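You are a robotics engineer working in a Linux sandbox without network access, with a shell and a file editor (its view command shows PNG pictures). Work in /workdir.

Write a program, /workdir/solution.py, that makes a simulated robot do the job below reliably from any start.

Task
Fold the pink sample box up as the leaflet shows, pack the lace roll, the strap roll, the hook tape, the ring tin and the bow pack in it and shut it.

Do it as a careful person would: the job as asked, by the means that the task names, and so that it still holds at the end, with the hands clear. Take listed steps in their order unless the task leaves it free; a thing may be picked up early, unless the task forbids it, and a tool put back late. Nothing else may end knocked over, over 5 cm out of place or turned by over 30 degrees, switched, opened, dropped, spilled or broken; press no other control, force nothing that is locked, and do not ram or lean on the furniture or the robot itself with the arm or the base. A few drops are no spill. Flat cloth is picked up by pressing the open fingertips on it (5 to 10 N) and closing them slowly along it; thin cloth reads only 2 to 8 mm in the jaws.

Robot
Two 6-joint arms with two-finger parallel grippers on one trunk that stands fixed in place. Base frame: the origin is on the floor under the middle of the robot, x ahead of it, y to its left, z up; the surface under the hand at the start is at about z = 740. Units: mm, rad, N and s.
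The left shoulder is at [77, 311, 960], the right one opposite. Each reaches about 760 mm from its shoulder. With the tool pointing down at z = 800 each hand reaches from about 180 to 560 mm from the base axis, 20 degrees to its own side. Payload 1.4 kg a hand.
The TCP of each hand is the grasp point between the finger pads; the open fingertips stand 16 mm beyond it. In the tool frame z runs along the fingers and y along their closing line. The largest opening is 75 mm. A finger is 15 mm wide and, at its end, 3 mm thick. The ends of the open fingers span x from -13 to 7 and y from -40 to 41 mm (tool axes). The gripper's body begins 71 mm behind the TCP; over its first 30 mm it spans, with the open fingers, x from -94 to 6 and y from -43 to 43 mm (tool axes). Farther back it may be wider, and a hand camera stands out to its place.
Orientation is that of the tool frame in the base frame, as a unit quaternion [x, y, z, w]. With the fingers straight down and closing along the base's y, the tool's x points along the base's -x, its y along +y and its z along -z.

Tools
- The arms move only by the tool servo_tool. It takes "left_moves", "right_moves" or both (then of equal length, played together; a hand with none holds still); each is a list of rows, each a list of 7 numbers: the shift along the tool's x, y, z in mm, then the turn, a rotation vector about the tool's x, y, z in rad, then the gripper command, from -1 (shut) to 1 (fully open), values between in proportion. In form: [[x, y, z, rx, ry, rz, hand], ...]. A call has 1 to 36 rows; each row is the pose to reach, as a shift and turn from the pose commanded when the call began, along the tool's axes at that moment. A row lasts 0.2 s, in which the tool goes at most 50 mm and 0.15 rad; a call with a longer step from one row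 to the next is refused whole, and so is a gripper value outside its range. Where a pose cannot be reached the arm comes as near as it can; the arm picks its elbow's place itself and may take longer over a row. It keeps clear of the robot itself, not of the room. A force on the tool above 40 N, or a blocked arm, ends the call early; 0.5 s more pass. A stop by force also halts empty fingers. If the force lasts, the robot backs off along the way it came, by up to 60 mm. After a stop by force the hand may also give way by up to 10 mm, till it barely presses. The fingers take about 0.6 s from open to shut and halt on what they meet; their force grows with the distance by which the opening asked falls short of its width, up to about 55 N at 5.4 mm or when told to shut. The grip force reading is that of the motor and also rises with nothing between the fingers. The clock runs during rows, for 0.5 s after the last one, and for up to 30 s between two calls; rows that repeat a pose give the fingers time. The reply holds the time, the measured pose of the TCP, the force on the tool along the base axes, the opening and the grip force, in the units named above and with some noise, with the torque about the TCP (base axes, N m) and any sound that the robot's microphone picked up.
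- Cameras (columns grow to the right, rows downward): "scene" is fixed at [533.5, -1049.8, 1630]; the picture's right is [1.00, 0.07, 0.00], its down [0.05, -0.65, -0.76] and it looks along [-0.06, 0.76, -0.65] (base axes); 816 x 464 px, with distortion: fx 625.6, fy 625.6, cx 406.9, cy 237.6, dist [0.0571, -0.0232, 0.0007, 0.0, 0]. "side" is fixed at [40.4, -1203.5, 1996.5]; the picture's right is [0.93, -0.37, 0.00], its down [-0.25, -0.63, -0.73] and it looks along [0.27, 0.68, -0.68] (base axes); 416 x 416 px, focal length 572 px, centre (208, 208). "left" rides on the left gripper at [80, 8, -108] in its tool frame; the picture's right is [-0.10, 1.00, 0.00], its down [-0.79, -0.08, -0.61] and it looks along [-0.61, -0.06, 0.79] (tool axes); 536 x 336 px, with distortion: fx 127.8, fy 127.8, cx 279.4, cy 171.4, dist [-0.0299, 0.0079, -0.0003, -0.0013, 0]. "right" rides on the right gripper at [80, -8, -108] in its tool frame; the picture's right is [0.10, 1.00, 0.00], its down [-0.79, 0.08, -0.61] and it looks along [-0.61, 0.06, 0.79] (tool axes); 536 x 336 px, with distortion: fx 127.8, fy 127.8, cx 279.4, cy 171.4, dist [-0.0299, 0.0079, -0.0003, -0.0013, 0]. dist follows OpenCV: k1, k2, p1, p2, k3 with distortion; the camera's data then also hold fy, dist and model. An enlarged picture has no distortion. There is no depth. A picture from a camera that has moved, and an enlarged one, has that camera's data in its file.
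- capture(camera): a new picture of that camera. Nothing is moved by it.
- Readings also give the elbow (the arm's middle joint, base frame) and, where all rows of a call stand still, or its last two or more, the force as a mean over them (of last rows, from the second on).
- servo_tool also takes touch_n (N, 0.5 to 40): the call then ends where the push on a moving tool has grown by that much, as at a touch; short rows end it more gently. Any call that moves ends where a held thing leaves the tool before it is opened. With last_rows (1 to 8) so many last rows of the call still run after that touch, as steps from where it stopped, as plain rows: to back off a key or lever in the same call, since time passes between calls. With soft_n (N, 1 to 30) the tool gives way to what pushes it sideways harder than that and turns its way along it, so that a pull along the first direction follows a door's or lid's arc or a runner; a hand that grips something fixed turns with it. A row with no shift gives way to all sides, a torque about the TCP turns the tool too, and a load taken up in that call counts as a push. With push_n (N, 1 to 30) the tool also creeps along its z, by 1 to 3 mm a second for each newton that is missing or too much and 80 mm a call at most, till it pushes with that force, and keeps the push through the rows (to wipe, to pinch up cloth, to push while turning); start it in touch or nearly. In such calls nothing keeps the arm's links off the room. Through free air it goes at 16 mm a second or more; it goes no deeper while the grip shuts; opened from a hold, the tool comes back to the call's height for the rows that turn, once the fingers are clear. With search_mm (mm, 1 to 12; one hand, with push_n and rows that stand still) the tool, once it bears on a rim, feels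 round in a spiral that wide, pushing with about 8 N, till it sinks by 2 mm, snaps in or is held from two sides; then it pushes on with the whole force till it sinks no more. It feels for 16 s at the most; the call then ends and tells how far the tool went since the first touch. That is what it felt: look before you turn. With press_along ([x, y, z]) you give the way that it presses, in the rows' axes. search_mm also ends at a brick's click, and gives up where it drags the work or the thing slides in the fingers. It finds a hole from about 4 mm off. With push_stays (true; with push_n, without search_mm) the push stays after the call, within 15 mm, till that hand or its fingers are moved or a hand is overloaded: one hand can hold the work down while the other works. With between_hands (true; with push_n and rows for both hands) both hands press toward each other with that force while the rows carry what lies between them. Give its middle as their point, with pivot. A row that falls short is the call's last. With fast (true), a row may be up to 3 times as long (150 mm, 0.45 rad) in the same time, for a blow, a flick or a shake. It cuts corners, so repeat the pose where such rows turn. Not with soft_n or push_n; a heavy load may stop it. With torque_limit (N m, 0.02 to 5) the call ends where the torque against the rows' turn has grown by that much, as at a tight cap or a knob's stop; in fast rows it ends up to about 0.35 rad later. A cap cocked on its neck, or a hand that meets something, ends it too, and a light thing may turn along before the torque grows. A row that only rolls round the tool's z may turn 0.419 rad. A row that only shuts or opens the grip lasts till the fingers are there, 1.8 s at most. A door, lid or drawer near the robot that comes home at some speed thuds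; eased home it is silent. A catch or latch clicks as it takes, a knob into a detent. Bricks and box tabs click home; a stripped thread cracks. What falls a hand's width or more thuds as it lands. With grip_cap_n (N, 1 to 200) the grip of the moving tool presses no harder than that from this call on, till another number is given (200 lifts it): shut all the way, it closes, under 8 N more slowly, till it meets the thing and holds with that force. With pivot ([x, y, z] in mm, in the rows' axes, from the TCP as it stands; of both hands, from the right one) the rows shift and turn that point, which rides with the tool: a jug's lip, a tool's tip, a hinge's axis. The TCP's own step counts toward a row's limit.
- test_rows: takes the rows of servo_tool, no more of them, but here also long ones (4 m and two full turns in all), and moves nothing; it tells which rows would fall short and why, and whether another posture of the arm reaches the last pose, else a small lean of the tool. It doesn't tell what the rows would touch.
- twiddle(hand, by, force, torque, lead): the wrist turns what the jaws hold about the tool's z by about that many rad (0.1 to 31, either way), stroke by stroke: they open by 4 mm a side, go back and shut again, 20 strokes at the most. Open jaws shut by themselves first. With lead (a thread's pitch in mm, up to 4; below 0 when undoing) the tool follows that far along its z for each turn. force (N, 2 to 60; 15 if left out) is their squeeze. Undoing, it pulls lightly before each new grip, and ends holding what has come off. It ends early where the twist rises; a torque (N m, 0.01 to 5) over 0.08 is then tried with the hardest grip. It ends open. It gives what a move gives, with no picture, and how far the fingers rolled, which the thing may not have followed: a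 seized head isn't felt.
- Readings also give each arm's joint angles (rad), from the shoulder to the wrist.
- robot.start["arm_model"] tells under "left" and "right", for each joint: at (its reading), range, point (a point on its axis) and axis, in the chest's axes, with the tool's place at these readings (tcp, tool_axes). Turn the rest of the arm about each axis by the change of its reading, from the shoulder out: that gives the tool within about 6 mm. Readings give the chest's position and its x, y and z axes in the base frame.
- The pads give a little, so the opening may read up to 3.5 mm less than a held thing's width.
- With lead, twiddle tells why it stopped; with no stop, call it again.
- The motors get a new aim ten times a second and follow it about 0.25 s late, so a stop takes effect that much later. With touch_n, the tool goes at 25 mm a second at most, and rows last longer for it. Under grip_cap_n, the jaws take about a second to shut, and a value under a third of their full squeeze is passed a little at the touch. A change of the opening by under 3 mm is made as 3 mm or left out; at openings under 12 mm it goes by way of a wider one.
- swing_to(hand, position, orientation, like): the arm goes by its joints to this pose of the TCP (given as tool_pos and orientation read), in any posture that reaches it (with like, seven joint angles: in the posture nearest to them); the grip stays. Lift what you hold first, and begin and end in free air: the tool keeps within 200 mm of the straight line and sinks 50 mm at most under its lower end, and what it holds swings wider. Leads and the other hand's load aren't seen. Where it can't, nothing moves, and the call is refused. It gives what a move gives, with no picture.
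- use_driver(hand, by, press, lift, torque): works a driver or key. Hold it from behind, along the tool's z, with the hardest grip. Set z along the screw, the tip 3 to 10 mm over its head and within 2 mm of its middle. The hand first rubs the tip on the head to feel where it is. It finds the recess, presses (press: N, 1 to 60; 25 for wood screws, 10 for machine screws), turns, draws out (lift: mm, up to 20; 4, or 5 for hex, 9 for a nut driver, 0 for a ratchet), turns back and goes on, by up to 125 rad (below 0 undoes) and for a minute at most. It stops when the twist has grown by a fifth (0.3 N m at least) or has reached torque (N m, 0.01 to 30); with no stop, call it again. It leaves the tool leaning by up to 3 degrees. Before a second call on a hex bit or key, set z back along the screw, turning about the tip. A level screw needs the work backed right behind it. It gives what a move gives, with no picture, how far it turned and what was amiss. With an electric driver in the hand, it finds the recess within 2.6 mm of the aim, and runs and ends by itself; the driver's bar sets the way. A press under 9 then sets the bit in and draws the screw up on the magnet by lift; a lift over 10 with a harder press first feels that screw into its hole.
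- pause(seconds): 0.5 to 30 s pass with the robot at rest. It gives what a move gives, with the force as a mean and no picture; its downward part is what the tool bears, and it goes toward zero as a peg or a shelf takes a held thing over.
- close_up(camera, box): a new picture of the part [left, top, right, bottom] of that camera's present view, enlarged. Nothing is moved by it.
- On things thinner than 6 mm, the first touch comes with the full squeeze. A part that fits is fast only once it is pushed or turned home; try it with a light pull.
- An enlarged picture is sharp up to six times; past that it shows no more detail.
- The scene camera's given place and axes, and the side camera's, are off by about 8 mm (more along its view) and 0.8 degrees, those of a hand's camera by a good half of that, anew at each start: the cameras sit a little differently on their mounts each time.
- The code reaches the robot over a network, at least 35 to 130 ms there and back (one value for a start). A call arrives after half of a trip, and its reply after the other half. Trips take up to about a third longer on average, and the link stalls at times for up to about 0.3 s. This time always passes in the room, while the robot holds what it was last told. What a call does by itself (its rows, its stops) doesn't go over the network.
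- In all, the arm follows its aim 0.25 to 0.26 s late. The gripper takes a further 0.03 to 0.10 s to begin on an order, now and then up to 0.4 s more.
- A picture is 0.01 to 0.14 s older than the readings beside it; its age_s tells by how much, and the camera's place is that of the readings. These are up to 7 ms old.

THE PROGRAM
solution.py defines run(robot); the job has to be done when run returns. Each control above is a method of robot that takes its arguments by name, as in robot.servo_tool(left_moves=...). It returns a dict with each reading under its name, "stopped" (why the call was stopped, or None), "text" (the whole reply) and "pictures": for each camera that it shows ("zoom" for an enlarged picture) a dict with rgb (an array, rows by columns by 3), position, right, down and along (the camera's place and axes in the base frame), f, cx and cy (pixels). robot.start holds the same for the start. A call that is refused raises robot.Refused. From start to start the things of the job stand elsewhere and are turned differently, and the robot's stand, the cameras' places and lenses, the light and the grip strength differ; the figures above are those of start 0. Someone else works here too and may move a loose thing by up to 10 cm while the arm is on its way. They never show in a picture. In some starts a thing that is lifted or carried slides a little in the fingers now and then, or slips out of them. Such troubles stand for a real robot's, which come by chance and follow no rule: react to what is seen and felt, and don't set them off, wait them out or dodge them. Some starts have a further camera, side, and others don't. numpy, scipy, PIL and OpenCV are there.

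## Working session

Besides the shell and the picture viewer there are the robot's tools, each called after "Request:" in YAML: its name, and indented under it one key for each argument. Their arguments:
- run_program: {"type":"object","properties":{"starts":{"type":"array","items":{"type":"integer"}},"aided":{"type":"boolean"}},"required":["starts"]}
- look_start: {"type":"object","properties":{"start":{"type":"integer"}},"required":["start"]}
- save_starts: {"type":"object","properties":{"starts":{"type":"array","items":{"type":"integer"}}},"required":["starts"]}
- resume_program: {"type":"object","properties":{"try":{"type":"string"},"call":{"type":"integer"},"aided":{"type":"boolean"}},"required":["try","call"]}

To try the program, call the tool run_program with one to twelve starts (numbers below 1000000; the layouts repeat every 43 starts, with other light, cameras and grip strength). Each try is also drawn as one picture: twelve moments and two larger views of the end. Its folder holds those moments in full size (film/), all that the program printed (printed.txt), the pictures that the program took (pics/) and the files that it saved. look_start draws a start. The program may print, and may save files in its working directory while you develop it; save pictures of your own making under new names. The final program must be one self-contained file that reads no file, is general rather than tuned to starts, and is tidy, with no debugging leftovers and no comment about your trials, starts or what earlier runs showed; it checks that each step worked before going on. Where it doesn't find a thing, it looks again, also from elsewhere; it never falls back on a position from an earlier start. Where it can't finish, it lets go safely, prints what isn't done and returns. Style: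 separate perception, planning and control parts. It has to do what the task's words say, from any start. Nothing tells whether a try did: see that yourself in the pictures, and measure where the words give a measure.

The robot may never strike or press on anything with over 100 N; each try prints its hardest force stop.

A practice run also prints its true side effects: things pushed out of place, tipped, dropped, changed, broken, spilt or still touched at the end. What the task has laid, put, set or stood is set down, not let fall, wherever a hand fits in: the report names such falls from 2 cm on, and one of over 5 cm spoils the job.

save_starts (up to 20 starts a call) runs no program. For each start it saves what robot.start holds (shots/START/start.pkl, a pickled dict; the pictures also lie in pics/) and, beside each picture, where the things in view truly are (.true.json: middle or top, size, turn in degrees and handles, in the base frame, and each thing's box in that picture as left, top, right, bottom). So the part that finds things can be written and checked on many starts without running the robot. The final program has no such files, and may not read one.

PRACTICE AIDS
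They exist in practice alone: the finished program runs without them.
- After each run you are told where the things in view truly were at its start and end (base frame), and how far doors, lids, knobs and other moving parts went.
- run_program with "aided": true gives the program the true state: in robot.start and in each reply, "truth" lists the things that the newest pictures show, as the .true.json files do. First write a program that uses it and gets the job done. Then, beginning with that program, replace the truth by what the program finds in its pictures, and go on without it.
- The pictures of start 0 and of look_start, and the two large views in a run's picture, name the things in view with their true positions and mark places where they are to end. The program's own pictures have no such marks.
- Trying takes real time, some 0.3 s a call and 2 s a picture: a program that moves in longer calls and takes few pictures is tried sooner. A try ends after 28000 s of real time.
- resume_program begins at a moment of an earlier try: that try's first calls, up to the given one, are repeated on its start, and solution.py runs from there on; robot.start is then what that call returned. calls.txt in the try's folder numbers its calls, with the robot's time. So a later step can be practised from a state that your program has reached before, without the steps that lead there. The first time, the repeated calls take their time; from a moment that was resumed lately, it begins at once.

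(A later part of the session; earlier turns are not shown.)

```bash
cd /workdir; cat n/e_plan.py
```

```text
# ---------------------------------------------------------------------------
# Planning: the choice among hand poses, and ways between them
# ---------------------------------------------------------------------------

MAX_LEAD = 135          # how far a command may lie beyond the tool before the arm counts as blocked
UNFIT = 10              # a cost from which on a move is not made


def trunk_gap(balls):
    """Distance of a hand from the trunk and the plate that carries the shoulders."""
    hand = balls[..., :len(GUARD_BALLS) + 2, :]
    return np.min(length(np.maximum(np.abs(hand[..., :3] - [30, 0, 620]) - [120, 420, 305], 0)) - hand[..., 3], -1)


def mutual_gap(first, second):
    """The least distance from each set of balls in `first` (..., ball, 4) to the set `second`."""
    a, b = first[..., :3], second[:, :3]
    squares = np.sum(a * a, -1)[..., None] + np.sum(b * b, -1) - 2 * a @ b.T
    return np.min(np.min(np.sqrt(np.maximum(squares, 0)) - second[:, 3], -1) - first[..., 3], -1)


def shortfall(value, enough, least):
    """0 from `enough` up, 1 at `least`, and steeply more below that."""
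    lack = np.maximum(0.0, (enough - value) / (enough - least))
    return lack ** 2 + 10 * lack * (lack > 1)


def arms_flaw(first, second):
    return 2 * shortfall(mutual_gap(first, second), 50, 12)


class Stage:
    """An aim, the box as it is at that moment, and the panels that the fingers may touch."""

    def __init__(self, aim, carton, touching=(), width=None, margin=0):
        self.aim, self.carton, self.touching, self.margin = aim, carton, touching, margin
        self.width = aim.width if width is None else width


class Sketch:
    """Stages as arrays, with how near each brings the hand to the card."""

    def __init__(self, stages):
        self.tools, self.tips, self.forces = (np.array([getattr(s.aim, key) for s in stages]) for key in ("tool", "tip", "force"))
        self.frames = np.array([stage.carton.frames for stage in stages])
        self.hands = hand_balls([stage.width for stage in stages])
        balls = np.concatenate([carry(self.tools[:, None], self.hands[..., :3]), self.hands[..., 3:]], -1)
        gaps = card_gaps(self.frames, balls) - np.array([stage.margin for stage in stages])[:, None, None]
        fingers = len(FINGER_BALLS)
        touched = np.array([[name in stage.touching for name in NAMES] for stage in stages])
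        self.card = np.maximum(shortfall(gaps[..., fingers:].min((1, 2)), 20, 2),
                               shortfall((gaps[..., :fingers].min(2) + 1000 * touched).min(1), 8, 1))


class Need:
    """The variants of a move for one hand, and perhaps of a helping move for the other, in one state of the box."""

    def __init__(self, carton, moves, helpers=()):
        self.place = carton.place
        self.moves, self.helpers = (self.sketched(group, carton) for group in (moves, helpers))

    @staticmethod
    def sketched(moves, carton):
        groups = {arm: list(group) for arm, group in itertools.groupby(moves, lambda move: move.arm)}
        return {arm: (group, Sketch([stage for move in group for stage in move.stages(carton)])) for arm, group in groups.items()}


def parking(arm):
    return pose(frame([0.25, 0, -1], x=-X), [250, 420 * arm.sign, 970])


def lookouts(arm):
    """Poses from which the hand's camera overlooks the table."""
    return [pose(frame([lean, 0, -1], x=-X), [x, y * arm.sign, z])
            for x, y, z, lean in ((300, 230, 1030, 0.1), (390, 270, 1020, 0.6), (390, 150, 990, 0.3), (370, 420, 1000, 0.4))]


class Planner:
    FLAWS = "reach", "lead", "card", "table", "support", "furniture", "things", "trunk", "arms"

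    def __init__(self, room, arms):
        self.room, self.arms = room, arms

    def other(self, arm):
        return self.arms[arm is self.arms[0]]

    @staticmethod
    def envelope(arm):
        """The arm's guard envelope where it is, and where it is commanded to be."""
        return arm.kin.balls(np.array([arm.q, arm.wanted]), GUARD_BALLS).reshape(-1, 4)

    def flaws(self, arm, sketch, other=None, spare=(), motion=np.eye(4)):
        """For each stage (moved along with the box) a row of its FLAWS, and the arm's guard envelope there."""
        room, fingers, links = self.room, len(FINGER_BALLS), len(LINK_BALLS)
        tools, forces = motion @ sketch.tools, sketch.forces @ motion[:3, :3].T
        rest, margin = arm.joints(tools)
        flaws, guards = np.zeros((len(tools), len(self.FLAWS))), np.zeros((len(tools), 2 * (len(GUARD_BALLS) + links), 4))
        flaws[:, 0] = shortfall(margin, 0.3, 0.02)
        some = margin > -0.02
        if some.any():
            tools, forces, tips, rest = tools[some], forces[some], sketch.tips[some], rest[some]
            ordered = arm.pushing(rest, tips, forces)[0]
            lead = length(arm.kin.forward(ordered)[:, :3, 3] - arm.kin.forward(rest)[:, :3, 3])
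            balls = arm.kin.balls(arm.kin.solve(tools)[0], sketch.hands[some])
            envelopes = [arm.kin.balls(q, GUARD_BALLS) for q in (rest, ordered)]
            guards[some] = np.concatenate(envelopes, 1)
            flaws[some, 1:] = np.stack([
                1.5 * shortfall(-lead, -70, -MAX_LEAD) + shortfall(arm.kin.margin(ordered), 0.1, 0.01) * (lead > 1),
                sketch.card[some] + shortfall(card_gaps(motion @ sketch.frames[some], balls[:, -links:]).min((1, 2)), 20, 2),
                shortfall(np.min(balls[:, fingers:, 2] - balls[:, fingers:, 3], 1) - room.height, 25, 6),
                shortfall(carry(tools, tips)[:, 0] - room.near_edge, 25, 8) * (forces[:, 2] < -8),
                shortfall(np.minimum(room.leaflet_gaps(balls), room.shelf_gaps(balls)).min(1), 30, 8),
                shortfall(room.thing_gaps(balls, spare).min(1), 12, 2),
                shortfall(np.minimum(*map(trunk_gap, envelopes)), 45, 15),
                0 * lead if other is None else arms_flaw(guards[some], other)], 1)
        return flaws, guards

    def rate(self, arm, moves, sketch, *more):
        """(cost, move, guard envelope, flaws) for the variants of a move, cheapest first."""
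        flaws, guards = self.flaws(arm, sketch, *more)
        worst = flaws.reshape(len(moves), -1, len(self.FLAWS)).max(1)
        return sorted(((move.dislike + row.sum(), move, swept, row)
                       for move, row, swept in zip(moves, worst, guards.reshape(len(moves), -1, 4))), key=lambda entry: entry[0])

    def alone(self, need, spare=(), motion=np.eye(4)):
        """The variants of a move for one hand, rated with the other one parked."""
        rated = []
        for arm, group in need.moves.items():
            idle = self.other(arm)
            rated += self.rate(arm, *group, idle.kin.balls(idle.joints(parking(idle))[0], GUARD_BALLS), spare, motion)
        return sorted(rated, key=lambda entry: entry[0])

    def meet(self, need, spare=(), place=None):
        """The least cost at which a need is met (with the box at another place), and the move and helper for it."""
        motion = np.eye(4) if place is None else place @ inverse(need.place)
        if not need.helpers:
            return *self.alone(need, spare, motion)[0][:2], None
        best = UNFIT, None, None
        for arm, group in need.moves.items():
            moves = [entry for entry in self.rate(arm, *group, None, spare, motion) if entry[0] < best[0]]
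            if moves:
                helpers = self.rate(self.other(arm), *need.helpers[self.other(arm)], None, spare, motion)[:200]
                costs, guards = (np.array([entry[k] for entry in helpers]) for k in (0, 2))
                for cost, move, swept, _ in moves:
                    count = np.searchsorted(costs, best[0] - cost)
                    totals = cost + costs[:count] + arms_flaw(guards[:count], swept)
                    if count and totals.min() < best[0]:
                        best = totals.min(), move, helpers[totals.argmin()][1]
        return best

    def picks(self, carton, thing):
        """The cheapest grasp of each kind for picking a thing up, with its cost."""
        picks, hands = {}, itertools.product(self.arms, Grasp.LEANS)
        for cost, grasp, _, _ in self.alone(Grasp.need(hands, carton, thing, thing.place, (24, 14)), [thing]):
            picks.setdefault(grasp.kind, (cost, grasp))
        return picks

    def grasps(self, carton, thing, places):
        """The least cost of taking a thing to one of some places (each with its dislike), and the two grasps for it."""
        picks, best = self.picks(carton, thing), (UNFIT, None, None)
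        least = min(cost for cost, _ in picks.values())
        hands = [hand for hand in itertools.product(self.arms, Grasp.LEANS)
                 if any(cost < least + 4 and kind[:2] == hand for kind, (cost, _) in picks.items())]
        for place, dislike in sorted(places, key=lambda entry: entry[1]):
            if least + dislike < best[0]:
                for cost, grasp, _, _ in self.alone(Grasp.need(hands, carton, thing, place, (9,)), [thing]):
                    if dislike + cost + picks[grasp.kind][0] < best[0]:
                        best = dislike + cost + picks[grasp.kind][0], picks[grasp.kind][1], grasp
        return best

    # -- where to work on the box --

    def sweep(self, carton, place):
        """The box on its way to a place."""
        return [carton.placed(between(carton.place, place, share)) for share in np.linspace(0, 1, 7)]

    def berth(self, centres, radius, sweep):
        """How much room things at these places have to spare beside the box, on its way and at its end."""
        balls = np.c_[centres[:, :2], np.full(len(centres), self.room.height + 10), np.full(len(centres), radius)]
        gaps = card_gaps(np.array([carton.frames for carton in sweep]), balls).min(1)
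        return np.minimum(gaps[1:].min(0) - 14, gaps[-1] - 40)

    def in_the_way(self, sweep):
        return [thing for thing in self.room.loose_things if self.berth(thing.place[None, :3, 3], thing.radius, sweep)[0] < 0]

    def overhang(self, place, on_table):
        """By how much the box is too near the table's edge: with its base, if all that has to lie on it, else with its middle."""
        return self.room.near_edge - (Carton(place).corners("base")[:, 0].min() if on_table else place[0, 3] - 55)

    def passable(self, sweep, on_table):
        """Whether the box stays clear of the leaflet on its way, and ends well on the table."""
        gaps = self.room.leaflet_gaps(np.array([np.c_[edge_points(step), np.zeros(len(EDGES))] for step in sweep])).min(1)
        return gaps[-1] >= 20 and gaps.min() >= min(15, gaps[0] - 1) and self.overhang(sweep[-1].place, on_table) <= -15

    def place_beside(self, carton, thing):
        """A place near by where the box is less in the way of picking up a thing, if there is one."""
        def cost(place):
            return min(cost for cost, _ in self.picks(carton.placed(place), thing).values())

        best = cost(carton.place) - 1, None
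        for distance, angle in itertools.product((55, 110), np.arange(8) * np.pi / 4):
            sweep = self.sweep(carton, shifted(carton.place, distance * heading(angle)))
            if self.passable(sweep, True) and not self.in_the_way(sweep):
                best = min(best, (cost(sweep[-1].place) + distance / 100, sweep[-1].place), key=lambda entry: entry[0])
        return best[1]

    def best_place(self, carton, needs, on_table, may_turn):
        """Where the first need is met and, as far as can be, the later ones; the things that are in the way there."""
        x, y, yaw = *carton.place[:2, 3], yaw_of(carton.place)
        side = 1 if np.cos(yaw) < 0 else -1
        yaws = (90 + side * (90 + np.arange(-40, 41, 10))) * DEG if may_turn else [yaw]
        places = [level(x, side * y, self.room.height, yaw) for x in range(350, 531, 20) for y in (0, 40, 80, 130) for yaw in yaws]
        candidates = []
        for place in [carton.place] + places:
            sweep = self.sweep(carton, place)
            effort = 0 if place is carton.place else 0.8 + length(place[:2, 3] - [x, y]) / 300 + abs(wrapped(yaw_of(place) - yaw)) / 2
            if self.passable(sweep, on_table) if effort else self.overhang(place, on_table) <= 0:
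                things = self.in_the_way(sweep)
                candidates.append((effort + 0.4 * len(things), place, things))
        best = np.inf, None, None
        for cost, place, things in sorted(candidates, key=lambda candidate: candidate[0]):
            for index, need in enumerate(needs):
                if cost < best[0]:
                    more = self.meet(need, things, place)[0]
                    cost += 0.6 * min(more, 3.5) if index else 1.5 * more if more < UNFIT else np.inf
            if cost < best[0]:
                best = cost, place, things
        return best[1:]

    # -- ways through the air --

    def raised(self, arm, tool, height):
        """Joints within reach that have the fingertips about this high over the table, or higher."""
        lift = max(0, self.room.height + height - apply(tool, TIP)[2])
        return arm.kin.within(arm.joints(shifted(tool, Z * lift))[0], 0.03)

    def ways(self, arm, start, goal, height):
        """Joint waypoints from over one pose to over another, each way with its dislike."""
        first, last = self.raised(arm, start, height), self.raised(arm, goal, height)
        yield 0, [first, last]
        middle = arm.pose_at((first + last) / 2)
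        aside = cross(Z, unit(goal[:3, 3] - start[:3, 3] + 1e-3 * Y))
        for shift in (90, -90, 170, -170):
            yield abs(shift) / 600, [first, self.raised(arm, shifted(middle, aside * shift), height), last]
        yield 0.2, [first, np.r_[first[:5], last[5]], last]
        yield 0.3, [first, np.r_[last[:5], first[5]], last]
        yield 0.5, [first] + [np.r_[q[0], -0.1, 1.3, 1.2, np.pi / 2, q[5]] for q in (first, last)] + [last]

    def route(self, arm, aim, carton, load=None):
        """The best way to over an aim, clear of the box, the room and the other arm. A load is carried low."""
        best, least, other = None, np.inf, self.envelope(self.other(arm))
        rim = None if load is None else apply(inverse(arm.aim.tool), load.corners())
        for height in (85, 130, 200, 270) if load is None else (25, 50, 70, 130, 180, 225):
            for cost, way in self.ways(arm, arm.aim.tool, aim.tool, height):
                cost += height / (500 if load is None else 150)
                if cost > least:
                    continue
                tools = arm.pose_at(np.vstack([np.linspace(a, b, 3 + int(25 * np.abs(b - a).max())) for a, b in zip(way, way[1:])]))
                stages = [Stage(Aim(tool), carton, width=aim.width if load is None else arm.width) for tool in tools]
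                cost += self.flaws(arm, Sketch(stages), other, [load])[0].max(0)[1:].sum()
                low = carry(tools, TIP)[:, 2].min() - self.room.height
                if load is None:
                    cost += shortfall(low, 70, 45)
                else:
                    balls = np.pad(carry(tools[:, None], rim), ((0, 0), (0, 0), (0, 1)))
                    gap = min(card_gaps(carton.frames, balls).min(), self.room.thing_gaps(balls, [load]).min(),
                              self.room.leaflet_gaps(balls).min(), balls[..., 2].min() - self.room.height)
                    cost += shortfall(gap, 16, 8) + 1.5 * (balls[..., 0].mean(1).min() < self.room.near_edge + 5)
                if cost < least:
                    best, least = way, cost
        return best, least

    def viewpoints(self, camera, carton, points, heights):
        """Clear poses for a hand, and the share of some points that its camera has in view from each."""
        arm, random, tools = camera.arm, np.random.default_rng(0), []
        for _ in range(900):
            down = -Z + np.r_[random.uniform(-0.65, 0.65, 2), 0]
            point = [random.uniform(300, 560), arm.sign * random.uniform(-100, 280), self.room.height + random.uniform(*heights)]
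            tools.append(aim_tip(frame(down, x=heading(random.uniform(-np.pi, np.pi))), np.array(point)).tool)
        shares = np.array([camera.put(tool).in_clear_field(points).mean() for tool in tools])
        tools, shares = np.array(tools)[shares > 0.4], shares[shares > 0.4]
        flaws = self.flaws(arm, Sketch([Stage(Aim(tool), carton, width=75) for tool in tools]), self.envelope(self.other(arm)))[0]
        return tools[flaws.sum(1) < 0.1], shares[flaws.sum(1) < 0.1]

    def inspection_pose(self, camera, carton, names):
        """A pose, not far from the hand's present one, for a good look at some panels and the rest of the box."""
        arm, points = camera.arm, edge_points(carton)
        wanted = points[np.isin(EDGES[:, 0], [index for index, name in enumerate(NAMES) if any(hangs_on(name, n) for n in names)])]
        tools, shares = self.viewpoints(camera, carton, np.vstack([points[::6], np.resize(wanted, (50, 3))]), (85, 170))
        costs = [length(camera.put(tool).camera[:3, 3] - wanted.mean(0)) / 200 + length(arm.joints(tool)[0] - arm.q) / 3 for tool in tools]
        return tools[np.argmin(costs - 5 * shares)] if len(tools) else arm.aim.tool

    def sighting_poses(self, camera, blank, count):
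        """Varied poses from which a hand's camera sees much of the blank's outline, the highest first."""
        arm, tools = camera.arm, self.viewpoints(camera, blank, edge_points(blank), (75, 150))[0]
        joints, chosen = arm.joints(tools)[0], [int(tools[:, 2, 3].argmax())]
        apart = length((joints[:, None] - joints) * [1.5, 1.5, 1.5, 1, 1, 0.4])
        while len(chosen) < count:
            chosen.append(int(apart[chosen].min(0).argmax()))
        order = [chosen.pop(0)]
        while chosen:
            order.append(chosen.pop(int(apart[order[-1], chosen].argmin())))
        return tools[order]
```

```bash
cd /workdir; grep -n "^class \|^def \|    def " n/c_see.py; sed -n '/^class Eyes/,$p' n/c_see.py | head -250
```

```text
12:def gripper_parts(width):
21:class Camera:
24:    def __init__(self, picture, arm):
31:    def put(self, tool):
35:    def project(self, points):
40:    def rays(self, pixels):
44:    def in_clear_field(self, points):
50:    def box_around(self, points):
60:class View(Camera):
63:    def __init__(self, picture, arm, room):
72:    def renew(self):
83:    def balance(self):
89:    def without(self, things):
98:    def cover(self, corners, margin):
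106:    def cover_balls(self, balls):
111:    def sample(self, image, pixels):
118:    def from_above(self, image, points):
123:def plane_grid(xs, ys, height):
127:def match(scores, template):
133:def disc(radius):
137:def with_rim(shape, width):
146:def cut_edges():
162:def crease_edges():
179:def hangs_on(name, crease):
186:def edge_points(carton, edges=EDGES):
190:def cast_rays(carton, origin, rays):
205:class EdgeMatches:
210:    def __init__(self, view, carton, pivot, reach):
225:        def across(steps):
253:    def assign(self, change, spread):
260:class Fit:
265:    def __init__(self, view, prior, doubt, pivot, rounds=(WIDE, MIDDLE, NEAR), start=None):
273:    def carton(self):
278:    def refine(self, rounds=(NEAR, FINE)):
300:    def tried_at(self, index, angles):
307:    def searched(self):
323:    def stray_pixels(self):
335:    def good(self):
339:    def clean(self):
343:def likely_places(view, carton, height, turns):
368:def likeness(view, thing, grid):
383:def silhouette(thing, place, eye, cell):
394:def find_thing(view, thing, xs, ys, floor):
416:def find_rim(views, grid):
437:def find_table(views, room):
451:def find_leaflet(views, room, middle):
477:class Calibration:
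483:    def __init__(self, arms, height):
488:    def add(self, fit):
508:    def set(self, values):
513:    def misses(self, values, places):
527:    def solve(self):
531:        def residuals(x):
540:    def blank(self):
549:class Eyes:
550:    def __init__(self, rig):
558:    def shoot(self, arm, points=None, box=None):
573:    def scan(self, arm):
579:    def sight_blank(self, view):
595:    def expect(self, outcomes, spread):
601:    def doubt_folds(self):
606:    def believe(self, carton):
613:    def track(self, view, drift):
618:        def best_fit(place, drift):
636:    def spot(self, view, thing, reach=None):
650:    def find_room(self, views):
655:    def find_things(self, views, reach=None):
class Eyes:
    def __init__(self, rig):
        self.rig, self.room, self.carton = rig, Room(), None
        self.room.ends = min(-560, rig.arms[1].reading[1, 3] - 40), max(560, rig.arms[0].reading[1, 3] + 110)
        self.cameras = {arm: Camera(rig.robot.start["pictures"][arm.side], arm) for arm in rig.arms}
        self.calibration = Calibration(rig.arms, self.room.height)
        self.spreads = np.full(len(NAMES), 0.6)         # how uncertain each fold is
        self.outcomes = [{}]

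    def shoot(self, arm, points=None, box=None):
        """A view from the hand at rest: the whole of it, or enlarged around some points or to a part."""
        camera, other = self.cameras[arm].put(arm.true()), self.rig.other(arm)
        box = box or ([0, 0, *camera.shape[::-1]] if points is None else camera.box_around(points))
        for _ in range(3):
            before = arm.q
            picture = self.rig.call("close_up", camera=arm.side, box=box)["pictures"]["zoom"]
            if np.abs(arm.q - before).max() < 0.0015:
                break
        view = View(picture, arm, self.room)
        view.cover_balls(other.kin.balls(other.kin.solve(other.true())[0], BODY_BALLS))
        for part in gripper_parts(other.width):
            view.cover(apply(other.true(), part), 5)
        return view

    def scan(self, arm):
        """The whole view, and both halves of its clear part enlarged."""
        rows, columns = self.cameras[arm].shape
        return [self.shoot(arm)] + [self.shoot(arm, box=[int(left * columns), 0, int((left + 0.56) * columns), int(0.56 * rows)])
                                    for left in (0, 0.44)]

    def sight_blank(self, view):
        """Find the flat blank in a view and calibrate the arm on it."""
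        doubt = np.r_[[3 * DEG] * 3, [15] * 3, [0.05] * len(NAMES)]
        guess = self.carton or Carton(level(430, 60, self.room.height, 0))
        fits = [Fit(view, guess, doubt, view.tool[:3, 3]).refine()] if self.carton else []
        if not (fits and fits[0].clean):
            turns = range(-40, 41, 4) if self.carton else range(0, 360, 4)
            fits += [Fit(view, Carton(place), doubt, view.tool[:3, 3]).refine()
                     for place in likely_places(view, guess, self.room.height, turns)]
        fit = max(fits, key=lambda fit: fit.score)
        if fit.good:
            self.calibration.add(fit)
            self.carton = Carton(self.calibration.blank)
            self.room.height = self.carton.place[2, 3]
        return fit.good

    def expect(self, outcomes, spread):
        """The folds should now be about as in one of these outcomes, the likeliest first, or else as they were."""
        self.outcomes = [{name: outcome.get(name, self.carton.folds[name]) for other in outcomes for name in other}
                         for outcome in [*outcomes, {}]]
        self.spreads[[NAMES.index(name) for name in self.outcomes[0]]] = spread

    def doubt_folds(self):
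        """Leave every crease that has been bent, or that hangs on one, open to a fresh measurement."""
        bent = np.abs(list(self.carton.folds.values())) > 4
        self.spreads = np.maximum(self.spreads, 4 * TURNED_BY[:, bent].any(1))

    def believe(self, carton):
        """What is packed goes along with the box."""
        for thing in self.room.things:
            if thing.packed:
                thing.place = carton.place @ inverse(self.carton.place) @ thing.place
        self.carton = carton

    def track(self, view, drift):
        """Fit the carton to a view; it may have shifted by about `drift`. False if it is not found there."""
        view, place = view.without(self.room.things), self.carton.place
        place = level(*place[:2, 3], self.room.height, yaw_of(place))

        def best_fit(place, drift):
            doubt = np.r_[0.4 * DEG, 0.4 * DEG, drift * DEG / 3, drift, drift, 1.2, self.spreads]
            fits = [Fit(view, self.carton.folded(outcome).placed(place), doubt, place[:3, 3], rounds)
                    for outcome in self.outcomes for rounds in ((Fit.NEAR, Fit.NEAR), (Fit.WIDE, Fit.MIDDLE, Fit.NEAR))]
            return max(fits, key=lambda fit: fit.score).refine().searched()

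        fit = best_fit(place, drift)
        if not fit.clean:
            places = likely_places(view, fit.carton.placed(place), self.room.height, range(-30, 31, 5))
            fit = max([fit] + [best_fit(place, 9) for place in places[:2]], key=lambda other: other.score + 8 * (other is fit))
        self.fit = fit
        found = fit.good and self.room.has_room_for(fit.carton)
        if found:
            self.believe(fit.carton)
            touched = np.abs(list(self.carton.folds.values())) > 4
            self.spreads, self.outcomes = np.hypot(np.sqrt(np.diag(fit.covariance)[6:]), np.where(touched, 1.2, 0.3)), [{}]
        return found

    def spot(self, view, thing, reach=None):
        """How well a thing is seen, and where: within `reach` of where it was, or anywhere on the table."""
        room = self.room
        xs, ys, floor = (room.near_edge, room.near_edge + 560), (room.ends[0] + 15, room.ends[1] - 15), room.height
        if reach and thing.place is not None:
            x, y, floor = thing.place[:3, 3]
            xs, ys = (x - reach, x + reach), (y - reach, y + reach)
        view = view.without(other for other in room.things if other is not thing and other.seen)
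        view.cover([(room.leaflet_foot + room.LEAFLET_LEAN * up, y, room.height + up) for y in room.leaflet_span for up in (0, 250)], 2)
        score, place = find_thing(view, thing, xs, ys, floor)
        if thing.place is not None and place[:3, 0] @ thing.place[:3, 0] < 0:
            place = place @ level(0, 0, 0, np.pi)
        return score, place

    def find_room(self, views):
        """The table and the leaflet, from some wide views. True if both are found."""
        views = [view.renew() for view in views]
        return find_leaflet(views, self.room, self.carton.place[:3, 3]) and find_table(views, self.room)

    def find_things(self, views, reach=None):
        """Look for the things that are not seen yet: anywhere, or within reach of where they were. True if none is left."""
        for thing in sorted(self.room.things, key=lambda thing: -length(COLOURS.get(thing.name, (0, 0)))):
            if not thing.seen:
                score, place = max((self.spot(view, thing, reach) for view in views), key=lambda found: found[0])
                thing.score = score
                if score > 0.42:
                    thing.place, thing.seen = place, True
        return all(thing.seen for thing in self.room.things)
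```

```bash
cd /workdir; cat w/z6.py; echo ------; cat w/snap.py; echo -----; cat w/z5.py; echo -----; cat w/from_lock.py; echo ----; cat w/mk.py
```

```text
def peep(a, tag):
    """Cheap: true folds of the front, the tip by the readings, the felt force."""
    rig = LOG['job'].rig
    rig.call('close_up', camera=a.side, box=[100, 0, 436, 200])
    t = true_carton(); P = inverse(t.place); T = LOG['truth']
    say(tag, 'tip', (apply(P @ a.true(), a.aim.tip) + [0, 81.6, 0]).round(), 'F', (P[:3, :3] @ felt(a)).round(), 'w%.1f/%.0f' % (a.width, a.squeeze),
        'tilt %.0f' % (np.arcsin((P @ a.true())[1, 2]) / DEG), ' '.join('%s=%.0f%s' % (short(k), T[k]['now'], '' if k in LOG['fresh'] else '?') for k in ('front wall', 'wall top', 'inner wall', 'left side', 'right side', 'left front ear', 'right front ear')), t.place[:2, 3].round())
def main(job):
    sk, rig = job.skills, job.rig
    roll, hold = job.arrange(job.front_steps()[-1:], 0); arm = roll.arm
    say(describe(roll), describe(hold))
    carton = sk.stand_front(roll, hold); clicks = rig.clicks
    def go(step, ask=None, hold=0, tag='', **k):
        rig.knead(arm, [roll.aim(carton, step, ask)], step=8, hold=hold, **k); peep(arm, '%s %s' % (tag, step))
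        if rig.clicks >= clicks + 2: raise Stop
    for step in roll.ROLL: go(step)
    for squeeze in (25, 40, 200):
        if arm.width > 14: go((12, 10, 0, 15, 0, 1), 0, 4, 'sq%d' % squeeze, grip_cap_n=squeeze)
    go((8, 10, 0, 9, 0, 1), 0, 4, 'hard', grip_cap_n=200)
    go((8, 10, 0, 9, 0, 1), arm.width + 3, 6, 'eased')
    go((8, 10, 0, 9, 0, 1), 0, 4, 'hard')
    for ask in (7.5, 6.5):
        rig.move({arm: [roll.aim(carton, (8, 12, 0, 10, 0, 0), 28)] * 2 + [roll.aim(carton, (17, 32, 0, 28, 0, 0))]}, step=15, hold=1); peep(arm, 'up')
        rig.grip(arm, ask, hold=4); peep(arm, 'grip')
        for down in (12, 22, 28):
            go((8, 12, 0, 10, 0, down), ask, 2)
        go((8, 12, 0, 10, -7, 26), ask, 2)
        go((8, max(10, apply(arm.true(), arm.aim.tip)[2] - 740), 0, 10, 0, 0), ask, 2, 'unload')
------

def snap(tag, half=70, at=(0, -90, 30)):
    """True folds, and a picture from the scene camera."""
    rig = LOG['job'].rig
    cam = LOG.setdefault('scene', None) or rig.call('capture', camera='scene')['pictures']['scene']; LOG['scene'] = cam
    c = apply(LOG['job'].carton.place, at) - np.array(cam['position'])
    u = cam['cx'] + cam['f'] * (c @ np.array(cam['right'])) / (c @ np.array(cam['along'])); v = cam['cy'] + cam['f'] * (c @ np.array(cam['down'])) / (c @ np.array(cam['along']))
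    r = rig.call('close_up', camera='scene', box=[int(u - half), int(v - half * 0.6), int(u + half), int(v + half * 0.6)])
    t = true_carton(); P = inverse(t.place); out = []
    for a in LOG.get('watch', []):
        out += [a.side[0], apply(P @ a.true(), a.aim.tip).round() + [0, 82, 0], 'aim', (apply(P @ a.aim.tool, a.aim.tip).round() + [0, 82, 0])[1:], 'w%.0f/%.0f' % (a.width, a.squeeze)]
    old = LOG.setdefault('snapped', {}); now = {k: round(t.folds[k]) for k in NAMES}; now['box'] = (*t.place[:2, 3].round().astype(int).tolist(), round(yaw_of(t.place) / DEG))
    say(tag, *out, ' '.join('%s=%s' % (short(k), v) for k, v in now.items() if old.get(k, 0) != v)); old.update(now)
def felt(a):
    T, points, axes = a.kin.chain(a.q); J = np.cross(axes, carry(T, a.aim.tip) - points) / 1000
    tau = (a.wanted - a.q) * STIFFNESS; w = np.array([1, 1, 1, 2, 2, 2.0])
    return np.linalg.lstsq(J * w[:, None], tau * w, rcond=None)[0]
def probe(a, tag=''):
    """The tip by the readings and by the hand's camera against the true carton; the felt force; the true folds."""
    e = LOG['job'].eyes; v = e.shoot(a, edge_points(e.carton)); t = true_carton(); P = inverse(t.place)
    f = Fit(v.without(e.room.things), t, np.r_[[2 * DEG] * 3, [8] * 3, [0.3] * len(NAMES)], v.tool[:3, 3]).refine()
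    show = lambda p: (p + [0, 81.6, 0])[1:].round().astype(int)
    old = LOG.setdefault('snapped', {}); now = {k: round(t.folds[k]) for k in NAMES}; now['box'] = (*t.place[:2, 3].round().astype(int).tolist(), round(yaw_of(t.place) / DEG))
    say(tag, 'aim', show(apply(P @ a.aim.tool, a.aim.tip)), 'read', show(apply(P @ a.true(), a.aim.tip)), 'cam', show(apply(inverse(f.carton.place) @ v.tool, a.aim.tip)), 'F', (P[:3, :3] @ felt(a))[1:],
        'w%.0f/%.0f' % (a.width, a.squeeze), ' '.join('%s=%s' % (short(k), v) for k, v in now.items() if old.get(k, 0) != v)); old.update(now)
-----
@wrap(Skills, 'shut_lid')
def _(old, self, push, tuck):
    LOG['watch'] = [push.arm, tuck.arm]; move = Rig.move
    def spy(rig, paths, **k):
        try: move(rig, paths, **k)
        finally:
            if push.arm.aim.force.any() or tuck.arm.aim.force.any() and LOG.get('began'): LOG['began'] = 1; snap('   ', 90, (0, 0, 60))
    Rig.move = spy
    try: old(self, push, tuck)
    finally: Rig.move = move
    snap('end', 90, (0, 0, 60)); self.rig.wait(20); snap('later', 90, (0, 0, 60)); raise Stop
-----
def main(job):
    if job.carton.folds['front wall'] < 80: job.perform(job.front_steps()[-2:])
    job.side_steps = job.front_steps = list
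    if job.carton.folds['back wall'] > 8: job.wing_steps = list
    job.fold_and_pack()
----
"""mk.py [final] | [extra.py] [run:start:call] : build solution.py"""
import sys,glob,pickle,zlib,base64
parts=''.join(open(f).read() for f in sorted(glob.glob('/workdir/n/*.py')))
if sys.argv[1:]!=['final']:
    parts+=open('/workdir/w/practice.py').read()
    for a in sys.argv[1:]:
        if ':' in a:
            r,st,n=map(int,a.split(':')); s=pickle.load(open('/workdir/runs/%03d_start%d/log.pkl'%(r,st),'rb'))['states'][n]
            parts+='RESUME.append(%r)\n'%base64.b64encode(zlib.compress(pickle.dumps(s)))
        else: parts+=open(a).read()
open('/workdir/solution.py','w').write(parts)
```

```bash
cd /workdir; cat w/practice.py; echo -----; cat w/mocks.sh; echo ----; wc -l w/mock.py; python3 w/lg.py 79 6 | cut -c1-200 | tail -40
```

```text
# ---- practice scaffolding (logging only) ----
import pickle, time, base64, zlib, traceback
np.set_printoptions(precision=1, suppress=True, linewidth=200)
def short(k): return ''.join(w[0] for w in k.split()) if ' ' in k else k
ARMKEYS = 'adrift mount offsets flex eye cast bias commanded wanted passed play load opening goal reading q width'.split()
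def state_of(job):
    e = job.eyes; r = job.room
    return copy.deepcopy(dict(arms=[{**{k: getattr(a, k) for k in ARMKEYS if hasattr(a, k)}, 'aim_': vars(a.aim)} for a in job.arms],
        cams=[{k: v for k, v in vars(e.cameras[a]).items() if k != 'arm'} for a in job.arms],
        carton=e.carton and (e.carton.place, e.carton.folds), spreads=e.spreads, outcomes=e.outcomes, clicks=job.rig.clicks,
        room={k: v for k, v in vars(r).items() if k != 'things'}, things=[(t.place, t.packed) for t in r.things], n=LOG['n'], time=LOG['time'], gauge=LOG['gauge']))
def restore(job, s):
    e = job.eyes; s = copy.deepcopy(s)
    for a, d, c in zip(job.arms, s['arms'], s['cams']):
        aim = d.pop('aim_'); vars(a).update(d); a.aim = Aim(None); vars(a.aim).update(aim); vars(e.cameras[a]).update(c, arm=a)
    e.carton = s['carton'] and Carton(*s['carton']); e.spreads, e.outcomes, job.rig.clicks = s['spreads'], s['outcomes'], s['clicks']
    vars(job.room).update(s['room']); LOG['gauge'] = s.get('gauge', np.eye(4))
    for t, (p, k) in zip(job.room.things, s['things']): t.place, t.packed, t.seen = p, k, p is not None
LOG = dict(moves=[], n=0, truth={}, fresh=[], shots=[], states={}, job=None, time=0, old={}, gauge=np.eye(4))
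def say(*a):
    if LOG.get('offline') or a[0] in ('FINISHED', 'FAILED'): print('%d/%ds' % (LOG['n'], LOG['time']), *a, flush=True)
    if not LOG.get('offline'): print('%d/%ds' % (LOG['n'], LOG['time']), *a, file=open('log.txt', 'a'), flush=True)
def flush():
    if LOG.get('offline'): return
    pickle.dump(dict(shots=LOG['shots'], states=LOG['states'], kin=[vars(a.kin) for a in LOG['job'].arms]), open('log.pkl', 'wb'))
def true_carton():
    T = LOG['truth']; b = T.get('pink sample box')
    return b and Carton(LOG['gauge'] @ level(*b['centre'][:2], 740, b['yaw'] * DEG), {k: t['now'] for k, t in T.items() if 'now' in t})
def wrap(cls, name):
    def deco(f):
        old = getattr(cls, name); setattr(cls, name, lambda *a, **k: f(old, *a, **k))
    return deco
@wrap(Rig, 'call')
def _(old, self, name, **k):
    r = old(self, name, **k); LOG['n'] += 1; LOG['time'] = r.get('time_s', LOG['time'])
    if name == 'close_up':
        LOG['reply'] = r; LOG['fresh'] = [t['name'].replace('pink sample box ', '') for t in r.get('truth', [])]
        for t in r.get('truth', []): LOG['truth'][t['name'].replace('pink sample box ', '')] = t
    else:
        extra = [l for l in r['text'].split('\n') if not l.startswith(('left_', 'right_', 'time_s', 'chest', 'stops so', 'left joints', 'right joints'))]
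        if extra: say('NOTE', extra)
    return r
@wrap(Eyes, 'shoot')
def _(old, self, arm, points=None, box=None):
    v = old(self, arm, points, box)
    if not LOG.get('offline'):
        p = dict(LOG['reply']['pictures']['zoom']); p['rgb'] = cv2.imencode('.png', p['rgb'])[1]
        LOG['shots'].append(dict(n=LOG['n'], side=arm.side, picture=p, state=state_of(LOG['job']), truth=dict(LOG['truth']), fresh=LOG['fresh'], doing=LOG['job'].doing))
        v.shot = LOG['shots'][-1]
    return v
def errors(c):
    t = true_carton()
    if not t: return ''
    bad = ' '.join('%s:%+.0f' % (short(k), c.folds[k] - t.folds[k]) for k in NAMES if k in LOG['fresh'] and abs(c.folds[k] - t.folds[k]) > 1.6)
    return 'err %s %.1f %s' % (c.place[:3, 3] - t.place[:3, 3], wrapped(yaw_of(c.place) - yaw_of(t.place)) / DEG, bad)
@wrap(Eyes, 'track')
def _(old, self, view, drift):
    t0 = time.process_time(); ok = old(self, view, drift); f = self.fit; c = f.carton
    if hasattr(view, 'shot'): view.shot['drift'] = drift
    ch = ' '.join('%s=%.0f' % (short(k), v) for k, v in c.folds.items() if abs(v - LOG['old'].get(k, 0)) > 2.5)
    if ok: LOG['old'] = {k: v if abs(v - LOG['old'].get(k, 0)) > 2.5 else LOG['old'].get(k, 0) for k, v in c.folds.items()}
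    say(' see', view.arm.side[0], '' if ok else 'BAD', '%.2f/%d/%.2f' % (f.share, f.support.sum(), f.stray), '(%d %d %d)' % (*c.place[:2, 3], yaw_of(c.place) / DEG), ch, '|', errors(c), '%.1fs' % (time.process_time() - t0))
    return ok
@wrap(Eyes, 'sight_blank')
def _(old, self, view):
    ok = old(self, view)
    if hasattr(view, 'shot'): view.shot['blank'] = True
    if ok and true_carton(): LOG['gauge'] = self.carton.place @ inverse(true_carton().place) @ LOG['gauge']
    say(' blank', view.arm.side[0], ok, ('miss %.1f' % self.calibration.miss[-1], len(self.calibration.sightings), len(self.calibration.places), str(self.carton.place[:3, 3])) if ok else '')
    return ok
def thing_error(t):
    T = LOG['truth'].get(t.name)
    if t.place is None or not T: return '%s -' % t.name
    return '%s %s%s%s' % (t.name.split()[0], t.place[:2, 3] - apply(LOG['gauge'], T['centre'])[:2], '' if t.is_round else ' %.0f' % ((yaw_of(t.place) / DEG - T['yaw'] + 90) % 180 - 90), ' TILT %s' % T['tilt'] if T['tilt'] else '')
@wrap(Eyes, 'find_things')
def _(old, self, views, reach=None):
    things = [t for t in self.room.things if not t.seen]; m = old(self, views, reach); say(' things', '; '.join(thing_error(t) + ' %.2f' % t.score for t in things)); return m
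@wrap(Eyes, 'find_room')
def _(old, self, views):
    ok = old(self, views); r = self.room; say(' room', ok, r.near_edge, np.array(r.ends), r.leaflet_foot, np.array(r.leaflet_span), [a.cast.round(2).tolist() for a in self.rig.arms]); return ok
@wrap(Eyes, 'spot')
def _(old, self, view, thing, reach=None):
    s, p = old(self, view, thing, reach)
    if reach and reach < 50:
        t = copy.copy(thing); t.place = p; say(' spot %.2f' % s, thing_error(t), 'moved', p[:2, 3] - thing.place[:2, 3])
        if hasattr(view, 'shot'): view.shot['spot'] = thing.name, reach
    return s, p
def describe(m):
    d = {**vars(getattr(m, 'roll', m)), **vars(m)}; d = {**(vars(d['grip']) if 'grip' in d else {}), **d}
    return '%s(%s %s)' % (type(m).__name__, m.arm.side[0], ' '.join('%s=%s' % (k, d[k]) for k in ('name', 'side', 'lean', 'along', 'spot', 'turn', 'tilt', 'first', 'follow') if k in d))
for _name in 'raise_panel crease bend_back draw drag fold_ear lock_front crease_lid stand_lid shut_lid transfer'.split():
    @wrap(Skills, _name)
    def _(old, self, *a, _name=_name):
        say('>>', _name, ' '.join(describe(m) if hasattr(m, 'arm') else str(m) for m in a), 'cost %.1f' % LOG.get('cost', -1),
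            *((a[0].place[:2, 3].round(), '->', a[1].place[:2, 3].round(), apply(inverse(self.carton.place), a[1].place[:3, 3])[:2].round()) if _name == 'transfer' else ()))
        try: return old(self, *a)
        except Trouble as t:
            say('TROUBLE', str(t)[:100]); [say('      ', m[2]) for m in LOG['moves'][-3:]]; raise
        finally: flush()
@wrap(Planner, 'meet')
def _(old, self, *a):
    r = old(self, *a); LOG['cost'] = r[0]; return r
@wrap(Planner, 'grasps')
def _(old, self, *a):
    r = old(self, *a); LOG['cost'] = r[0]; return r
@wrap(Planner, 'best_place')
def _(old, self, carton, *a):
    t0 = time.process_time(); cost = LOG.get('cost', -1); p, things = old(self, carton, *a)
    say('best_place from cost %.1f:' % cost, None if p is None else 'stay' if p is carton.place else (p[:2, 3], round(yaw_of(p) / DEG)), [t.name for t in things or []], '%.0fs' % (time.process_time() - t0)); return p, things
@wrap(Planner, 'route')
def _(old, self, arm, *a):
    way, cost = old(self, arm, *a)
    if cost > 2.5: say('route', arm.side, 'cost %.1f' % cost)
    return way, cost
@wrap(Skills, 'stroke')
def _(old, self, grip, dip, squeeze, peak):
    n = LOG['n']; r = old(self, grip, dip, squeeze, peak)
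    say('  stroke dip %d sq %.0f peak %.0f' % (dip, squeeze, peak), r, ' '.join(w for k, w, _ in LOG['moves'] if k > n and not w.startswith('7') ), 'true %.0f' % grip.rest(true_carton()) if true_carton() else '')
    return r
@wrap(Rig, 'move')
def _(old, self, paths, **k):
    try: return old(self, paths, **k)
    finally:
        for a in paths:
            P = inverse(LOG['job'].skills.carton.place)
            LOG['moves'] = LOG['moves'][-15:] + [(LOG['n'], '%.1f/%.0f' % (a.width, a.squeeze), '%d %s tip %s aim %s F %s ask %.0f w %.1f/%.0f' % (
                LOG['n'], a.side[0], apply(P @ a.true(), a.aim.tip).round(), apply(P @ a.aim.tool, a.aim.tip).round(), (P[:3, :3] @ a.force).round(), a.opening, a.width, a.squeeze))]
def mark(job):
    LOG['states'][LOG['n']] = state_of(job); say('== state:', job.doing)
@wrap(Job, 'arrange')
def _(old, self, *a):
    mark(self); return old(self, *a)
@wrap(Job, 'pack')
def _(old, self, thing, *a):
    if not thing.packed: self.doing = thing.name + str(a); mark(self)
    return old(self, thing, *a)
class Stop(Exception): pass
RESUME = []
def main(job): job.run()
def run(robot):
    if RESUME:
        s = min((pickle.loads(zlib.decompress(base64.b64decode(r))) for r in RESUME), key=lambda s: sum(length(a['reading'][:3, 3] - robot.start[k + '_tool_pos']) for a, k in zip(s['arms'], SIDES)) + 5 * abs(s.get('time', 0) - robot.start['time_s']) * ('time' in s)); LOG['n'] = s['n']
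        Camera.__init__, keep = lambda *a: None, Camera.__init__
        robot.start.setdefault('pictures', {}).update({k: robot.start['pictures'].get(k) for k in SIDES})
        job = Job(robot); Camera.__init__ = keep; restore(job, s); job.survey = lambda: None
        for a in job.arms: a.read(robot.start)
    else:
        job = Job(robot)
    LOG['job'] = job
    for t in robot.start.get('truth', []): LOG['truth'][t['name'].replace('pink sample box ', '')] = t
    try:
        main(job); say('FINISHED')
    except (Trouble, robot.Refused) as t:
        say('FAILED', job.doing, repr(t))
    except Stop: say("FINISHED", "stop")
    except Exception:
        traceback.print_exc(file=__import__('sys').stdout)
    finally:
        mark(job); flush()
@wrap(Arm, 'nearest')
def _(old, self, aim):
    try: return old(self, aim)
    except Trouble:
        q = self.joints(aim.tool)[0]; say('REACH', (q - self.kin.within(q)).round(2).tolist(), q.round(2).tolist(), self.wanted.round(2).tolist(), aim.tool[:3, 3], [f.name for f in traceback.extract_stack()[-8:-1] if f.name not in ('_', '<lambda>')]); raise
-----
#!/bin/bash
cd /workdir; export OMP_NUM_THREADS=1
echo "$@" | tr ' ' '\n' | xargs -P 2 -I{} sh -c 'timeout 900 python3 w/mock.py {} > w/mocks/{}.txt 2>&1'
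----
50 w/mock.py
##### 079_start6

471 RollOver(l front wall 1 L0 A0) Hold(r L12 (0, 35) T300 t0) {wt=22 rs=83 rfe=81 rbe=85 ls=86 lfe=72 lbe=80}. {fw=88 wt=74 iw=10 rfe=95 lfe=95 !wt:+14,iw:-9}
492 (36, 44, -18, 42, 0.5, 8) tip [ 3. 35. 42.] F [-0. 0. -7.] w43/1 tilt 18 fw=91 wt=86 iw=20 ls=89 rs=89 lfe=94 rfe=93 [402. 27.]
494 (34, 33, -10, 39, 0.5, 10) tip [ 2. 36. 27.] F [-0. -0. -8.] w38.9/1 tilt 10 fw=91 wt=98 iw=31 ls=90 rs=90 lfe=90 rfe=90 [402. 28.]
496 (29, 23, -3, 34, 0, 10) tip [ 3. 33. 14.] F [ 0. -1. -6.] w33.7/1 tilt 3 fw=90 wt=98 iw=46 ls=90 rs=90 lfe=90 rfe=90 [402. 29.]
498 (23, 14, 0, 27, 0, 7) tip [ 4. 26. 9.] F [ 0. -1. -5.] w26.5/6 tilt 0 fw=90 wt=97 iw=58 ls=90 rs=90 lfe=90 rfe=90 [403. 29.]
500 (20, 9, 0, 23, 0, 3) tip [ 4. 22. 9.] F [-0. -0. -3.] w24.7/13 tilt 0 fw=89 wt=96 iw=62 ls=90 rs=90 lfe=90 rfe=90 [403. 28.]
502 sq25 (12, 10, 0, 15, 0, 1) tip [ 4. 12. 13.] F [-0. 0. -2.] w13/19 tilt 1 fw=89 wt=71 iw=104 ls=90 rs=90 lfe=90 rfe=90 [403. 26.]
504 hard (8, 10, 0, 9, 0, 1) tip [ 4. 8. 11.] F [-0. 0. -1.] w8.5/57 tilt 0 fw=90 wt=74 iw=106 ls=89 rs=89 lfe=90 rfe=90 [404. 27.]
506 eased (8, 10, 0, 9, 0, 1) tip [ 5. 9. 11.] F [-0. 0. -1.] w11.3/0 tilt 0 fw=90 wt=77 iw=102 ls=89 rs=89 lfe=90 rfe=90 [405. 28.]
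508 hard (8, 10, 0, 9, 0, 1) tip [ 4. 7. 11.] F [-0. 0. -1.] w8.5/57 tilt 0 fw=90 wt=78 iw=102 ls=89 rs=89 lfe=90 rfe=90 [404. 27.]
510 up tip [ 5. 17. 32.] F [-0. 0. -0.] w28.4/0 tilt 0 fw=90 wt=78 iw=101 ls=89 rs=89 lfe=90 rfe=90 [405. 27.]
512 grip tip [ 4. 16. 32.] F [-0. 0. -0.] w9.4/13 tilt 0 fw=90 wt=78 iw=102 ls=89 rs=89 lfe=90 rfe=90 [404. 26.] <click, click>
514 (8, 12, 0, 10, 0, 12) tip [ 2. 9. 31.] F [ -1. 0. -19.] w9.2/13 tilt 0 fw=90 wt=80 iw=100 ls=89 rs=89 lfe=90 rfe=90 [404. 26.]
514 FINISHED stop
```

```bash
cd /workdir; sed -n 1,135p n/b_model.py
```

```text
# ---------------------------------------------------------------------------
# Models: arm, hand, carton, the things to pack, and the room
# ---------------------------------------------------------------------------

JOINTS = [0, 1, 3, 4, 5, 6]                                  # the six that move, of the seven read
STIFFNESS = np.array([80, 80, 80, 10, 10, 10.0])             # N m per rad
BACKLASH = np.array([2, 5.5, 3, 3, 3.5, 2]) * 1e-3
LINK_FLEX = np.radians([0, 0.05, 0.15, 0.7, 1.1, 0])         # rad per N m that the readings miss
LINK_MASSES = np.triu(np.tile([1.5, 1.0, 0.45, 0.4, 0.7], (6, 1)), -1)      # what each joint bears, kg
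TIP = np.array([0, 0, 16.0])


class Kinematics:
    """One arm's chain. The methods take single values or stacks of them."""

    def __init__(self, start, side):
        model, chest = start["arm_model"][side], np.array(start["chest position"])
        self.at = np.array(model["at"])[JOINTS]
        self.range = np.array(model["range"])[JOINTS]
        self.points = np.array(model["point"])[JOINTS] + chest
        self.axes = unit(np.array(model["axis"])[JOINTS])
        self.spins = np.array([about(a, p, np.pi / 2) - about(a, p, -np.pi / 2) for a, p in zip(self.axes, self.points)]) / 2
        self.tool = pose(Rotation.from_matrix(np.array(model["tool_axes"]).T).as_matrix(), np.array(model["tcp"]) + chest)
        T, p, a = self.chain(np.array([0, 0, 0, 0, np.pi / 2, 0]))
        forearm = p[3] - p[2]
        self.origin, self.shoulder = p[0], p[1] - p[0]
        self.links = length(p[2] - p[1]), np.hypot(forearm[0], forearm[2]), p[4][2] - p[3][2]
        self.crank = np.arctan2(forearm[0], forearm[2])
        self.range[2, 0] = np.arccos(0.97) - self.crank         # the elbow is never quite stretched
        self.wrist = apply(inverse(T), [p[3][0], p[3][1], p[4][2]])
        self.upright = T[:3, :3]
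        self.signs = np.sign([a[0][2], a[4][0], a[5][2]])

    def chain(self, q):
        """The tool's pose, and a point on and the direction of each joint's axis."""
        angle = (q - self.at)[..., None, None]
        links = np.eye(4) + np.sin(angle) * self.spins + (1 - np.cos(angle)) * (self.spins @ self.spins)
        for j in range(1, 6):
            links[..., j, :, :] = links[..., j - 1, :, :] @ links[..., j, :, :]
        return links[..., 5, :, :] @ self.tool, carry(links, self.points), carry(links, self.axes) - links[..., :3, 3]

    def forward(self, q):
        return self.chain(q)[0]

    def solve(self, T):
        """Joint angles for a tool pose, and their margin to the ends of travel (below 0: no reach)."""
        upper, fore, last = self.links
        wx, wy, wz = np.moveaxis(carry(T, self.wrist) - self.origin, -1, 0)
        yaw = np.arctan2(wy, wx)
        rx, ry, rz = np.moveaxis(T[..., :3, :3] @ self.upright.T, (-2, -1), (0, 1))
        ahead, aside = np.cos(yaw) * rx + np.sin(yaw) * ry, np.cos(yaw) * ry - np.sin(yaw) * rx
        pitch = np.arctan2(ahead[2], rz[2]) % (2 * np.pi)
        out = np.hypot(wx, wy) - self.shoulder[0] - last * np.sin(pitch)
        up = wz - self.shoulder[2] - last * np.cos(pitch)
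        c = (out ** 2 + up ** 2 - upper ** 2 - fore ** 2) / (2 * upper * fore)
        bend = np.arccos(np.clip(c, -1, 1))
        lift = np.arctan2(out, up) - np.arctan2(fore * np.sin(bend), upper + fore * np.cos(bend))
        elbow = bend - self.crank
        q = np.stack([yaw * self.signs[0], lift, elbow, pitch - lift - elbow,
                      np.pi / 2 + np.arcsin(np.clip(-aside[2], -1, 1)) * self.signs[1],
                      np.arctan2(aside[0], aside[1]) * self.signs[2]], -1)
        return q, np.minimum(self.margin(q), 4 * (0.97 - c))

    def margin(self, q):
        return np.minimum(q - self.range[:, 0], self.range[:, 1] - q).min(-1)

    def within(self, q, margin=0.015):
        return np.clip(q, self.range[:, 0] + margin, self.range[:, 1] - margin)

    def gravity(self, q):
        """Joint torques from the arm's own weight."""
        T, p, a = self.chain(q)
        centres = np.concatenate([(p[..., 1:3, :] + p[..., 2:4, :]) / 2, p[..., 3:5, :],
                                  carry(T, np.array([-44, 0, -100.0]))[..., None, :]], -2)
        levers = LINK_MASSES @ centres - LINK_MASSES.sum(1)[:, None] * p
        return -9.81e-3 * (a[..., 0] * levers[..., 1] - a[..., 1] * levers[..., 0])

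    def balls(self, q, hand):
        """A hand's balls (x, y, z, radius), then those of the wrist and the links, in the base frame."""
        T, p, _ = self.chain(q)
        wrist = carry(T, self.wrist)
        spine = np.concatenate([p[..., 1:4, :], wrist[..., None, :]], -2)
        centres = np.concatenate([carry(T[..., None, :, :], hand[..., :3]), LINK_BALLS[:, :4] @ spine], -2)
        radii = np.r_[hand.reshape(-1, *hand.shape[-2:])[0, :, 3], LINK_BALLS[:, 4]]
        return np.concatenate([centres, np.broadcast_to(radii[:, None], centres.shape[:-1] + (1,))], -1)


def both_sides(balls):
    return [(x, side * y, z, r) for x, y, z, r in balls for side in (1, -1)]


# Shares of shoulder, elbow, forearm's end and wrist in each ball's centre; its radius.
LINK_BALLS = np.array([(0, 0, 0, 1, 36), (0, 0, 0.5, 0.5, 40)] + [(0, t, 1 - t, 0, 42) for t in (0, 0.2, 0.4, 0.6, 0.8, 1)]
                      + [(t, 1 - t, 0, 0, 48) for t in (0.25, 0.5)])
FINGER_BALLS = np.array(both_sides([(x, 2, z, 2) for z in (14, 2, -12, -28, -46, -66) for x in (4, -5 - 0.74 * (14 - z))]
                                   + [(-20, 2, -46, 2), (1, 7, -28, 6), (0, 11, -46, 9)]))
HAND_CORE = [(-44, 0, -135, 34), (-44, 0, -178, 36), (84, 0, -108, 25), (50, 0, -135, 14), (15, 0, -138, 14)]
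BODY_BALLS = np.array(both_sides([(-74, 23, -91, 20), (-44, 23, -91, 20), (-14, 23, -91, 20),
                                  (-70, 44, -118, 20), (-18, 44, -118, 20)]) + HAND_CORE, float)
# The wider envelope by which the robot keeps its hands apart.
GUARD_BALLS = np.array(both_sides([(8, 52, -5, 22), (-20, 45, -50, 16), (-88, 74, -132, 22), (-55, 78, -130, 20),
                                   (-22, 84, -130, 20), (-95, 28, -82, 16), (-20, 30, -92, 18)]) + HAND_CORE, float)


def hand_balls(width):
    """The fingers, this far open, and the gripper's body as balls in the tool frame."""
    spread = np.r_[np.sign(FINGER_BALLS[:, 1]), np.zeros(len(BODY_BALLS))][:, None] * [0, 0.5, 0, 0]
    return np.vstack([FINGER_BALLS, BODY_BALLS]) + np.asarray(width, float)[..., None, None] * spread


CARD = 2.8
WALL = 47.0         # the height of a standing wall's top over the table


class Panel:
    """A convex piece of the blank, in the flat: its crease lies `at` from the base's middle, along `out`."""

    def __init__(self, parent, out, at, corners):
        self.parent, self.out = parent, np.array(out, float)
        self.crease = self.out * at + Z * CARD / 2
        self.axis = cross(self.out, Z)
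        corners = np.array(corners, float)
        if cv2.contourArea(corners.astype(np.float32), True) < 0:
            corners = corners[::-1]
        self.corners = corners
        sides = np.roll(corners, -1, 0) - corners
        self.normals = unit(np.c_[sides[:, 1], -sides[:, 0]])
        self.offsets = np.sum(self.normals * corners, 1)
        reach = corners @ self.out[:2] - at
        self.depth = reach.max()
        self.edge = np.r_[corners[reach > self.depth - 1].mean(0), CARD / 2]      # the middle of its outer edge
```

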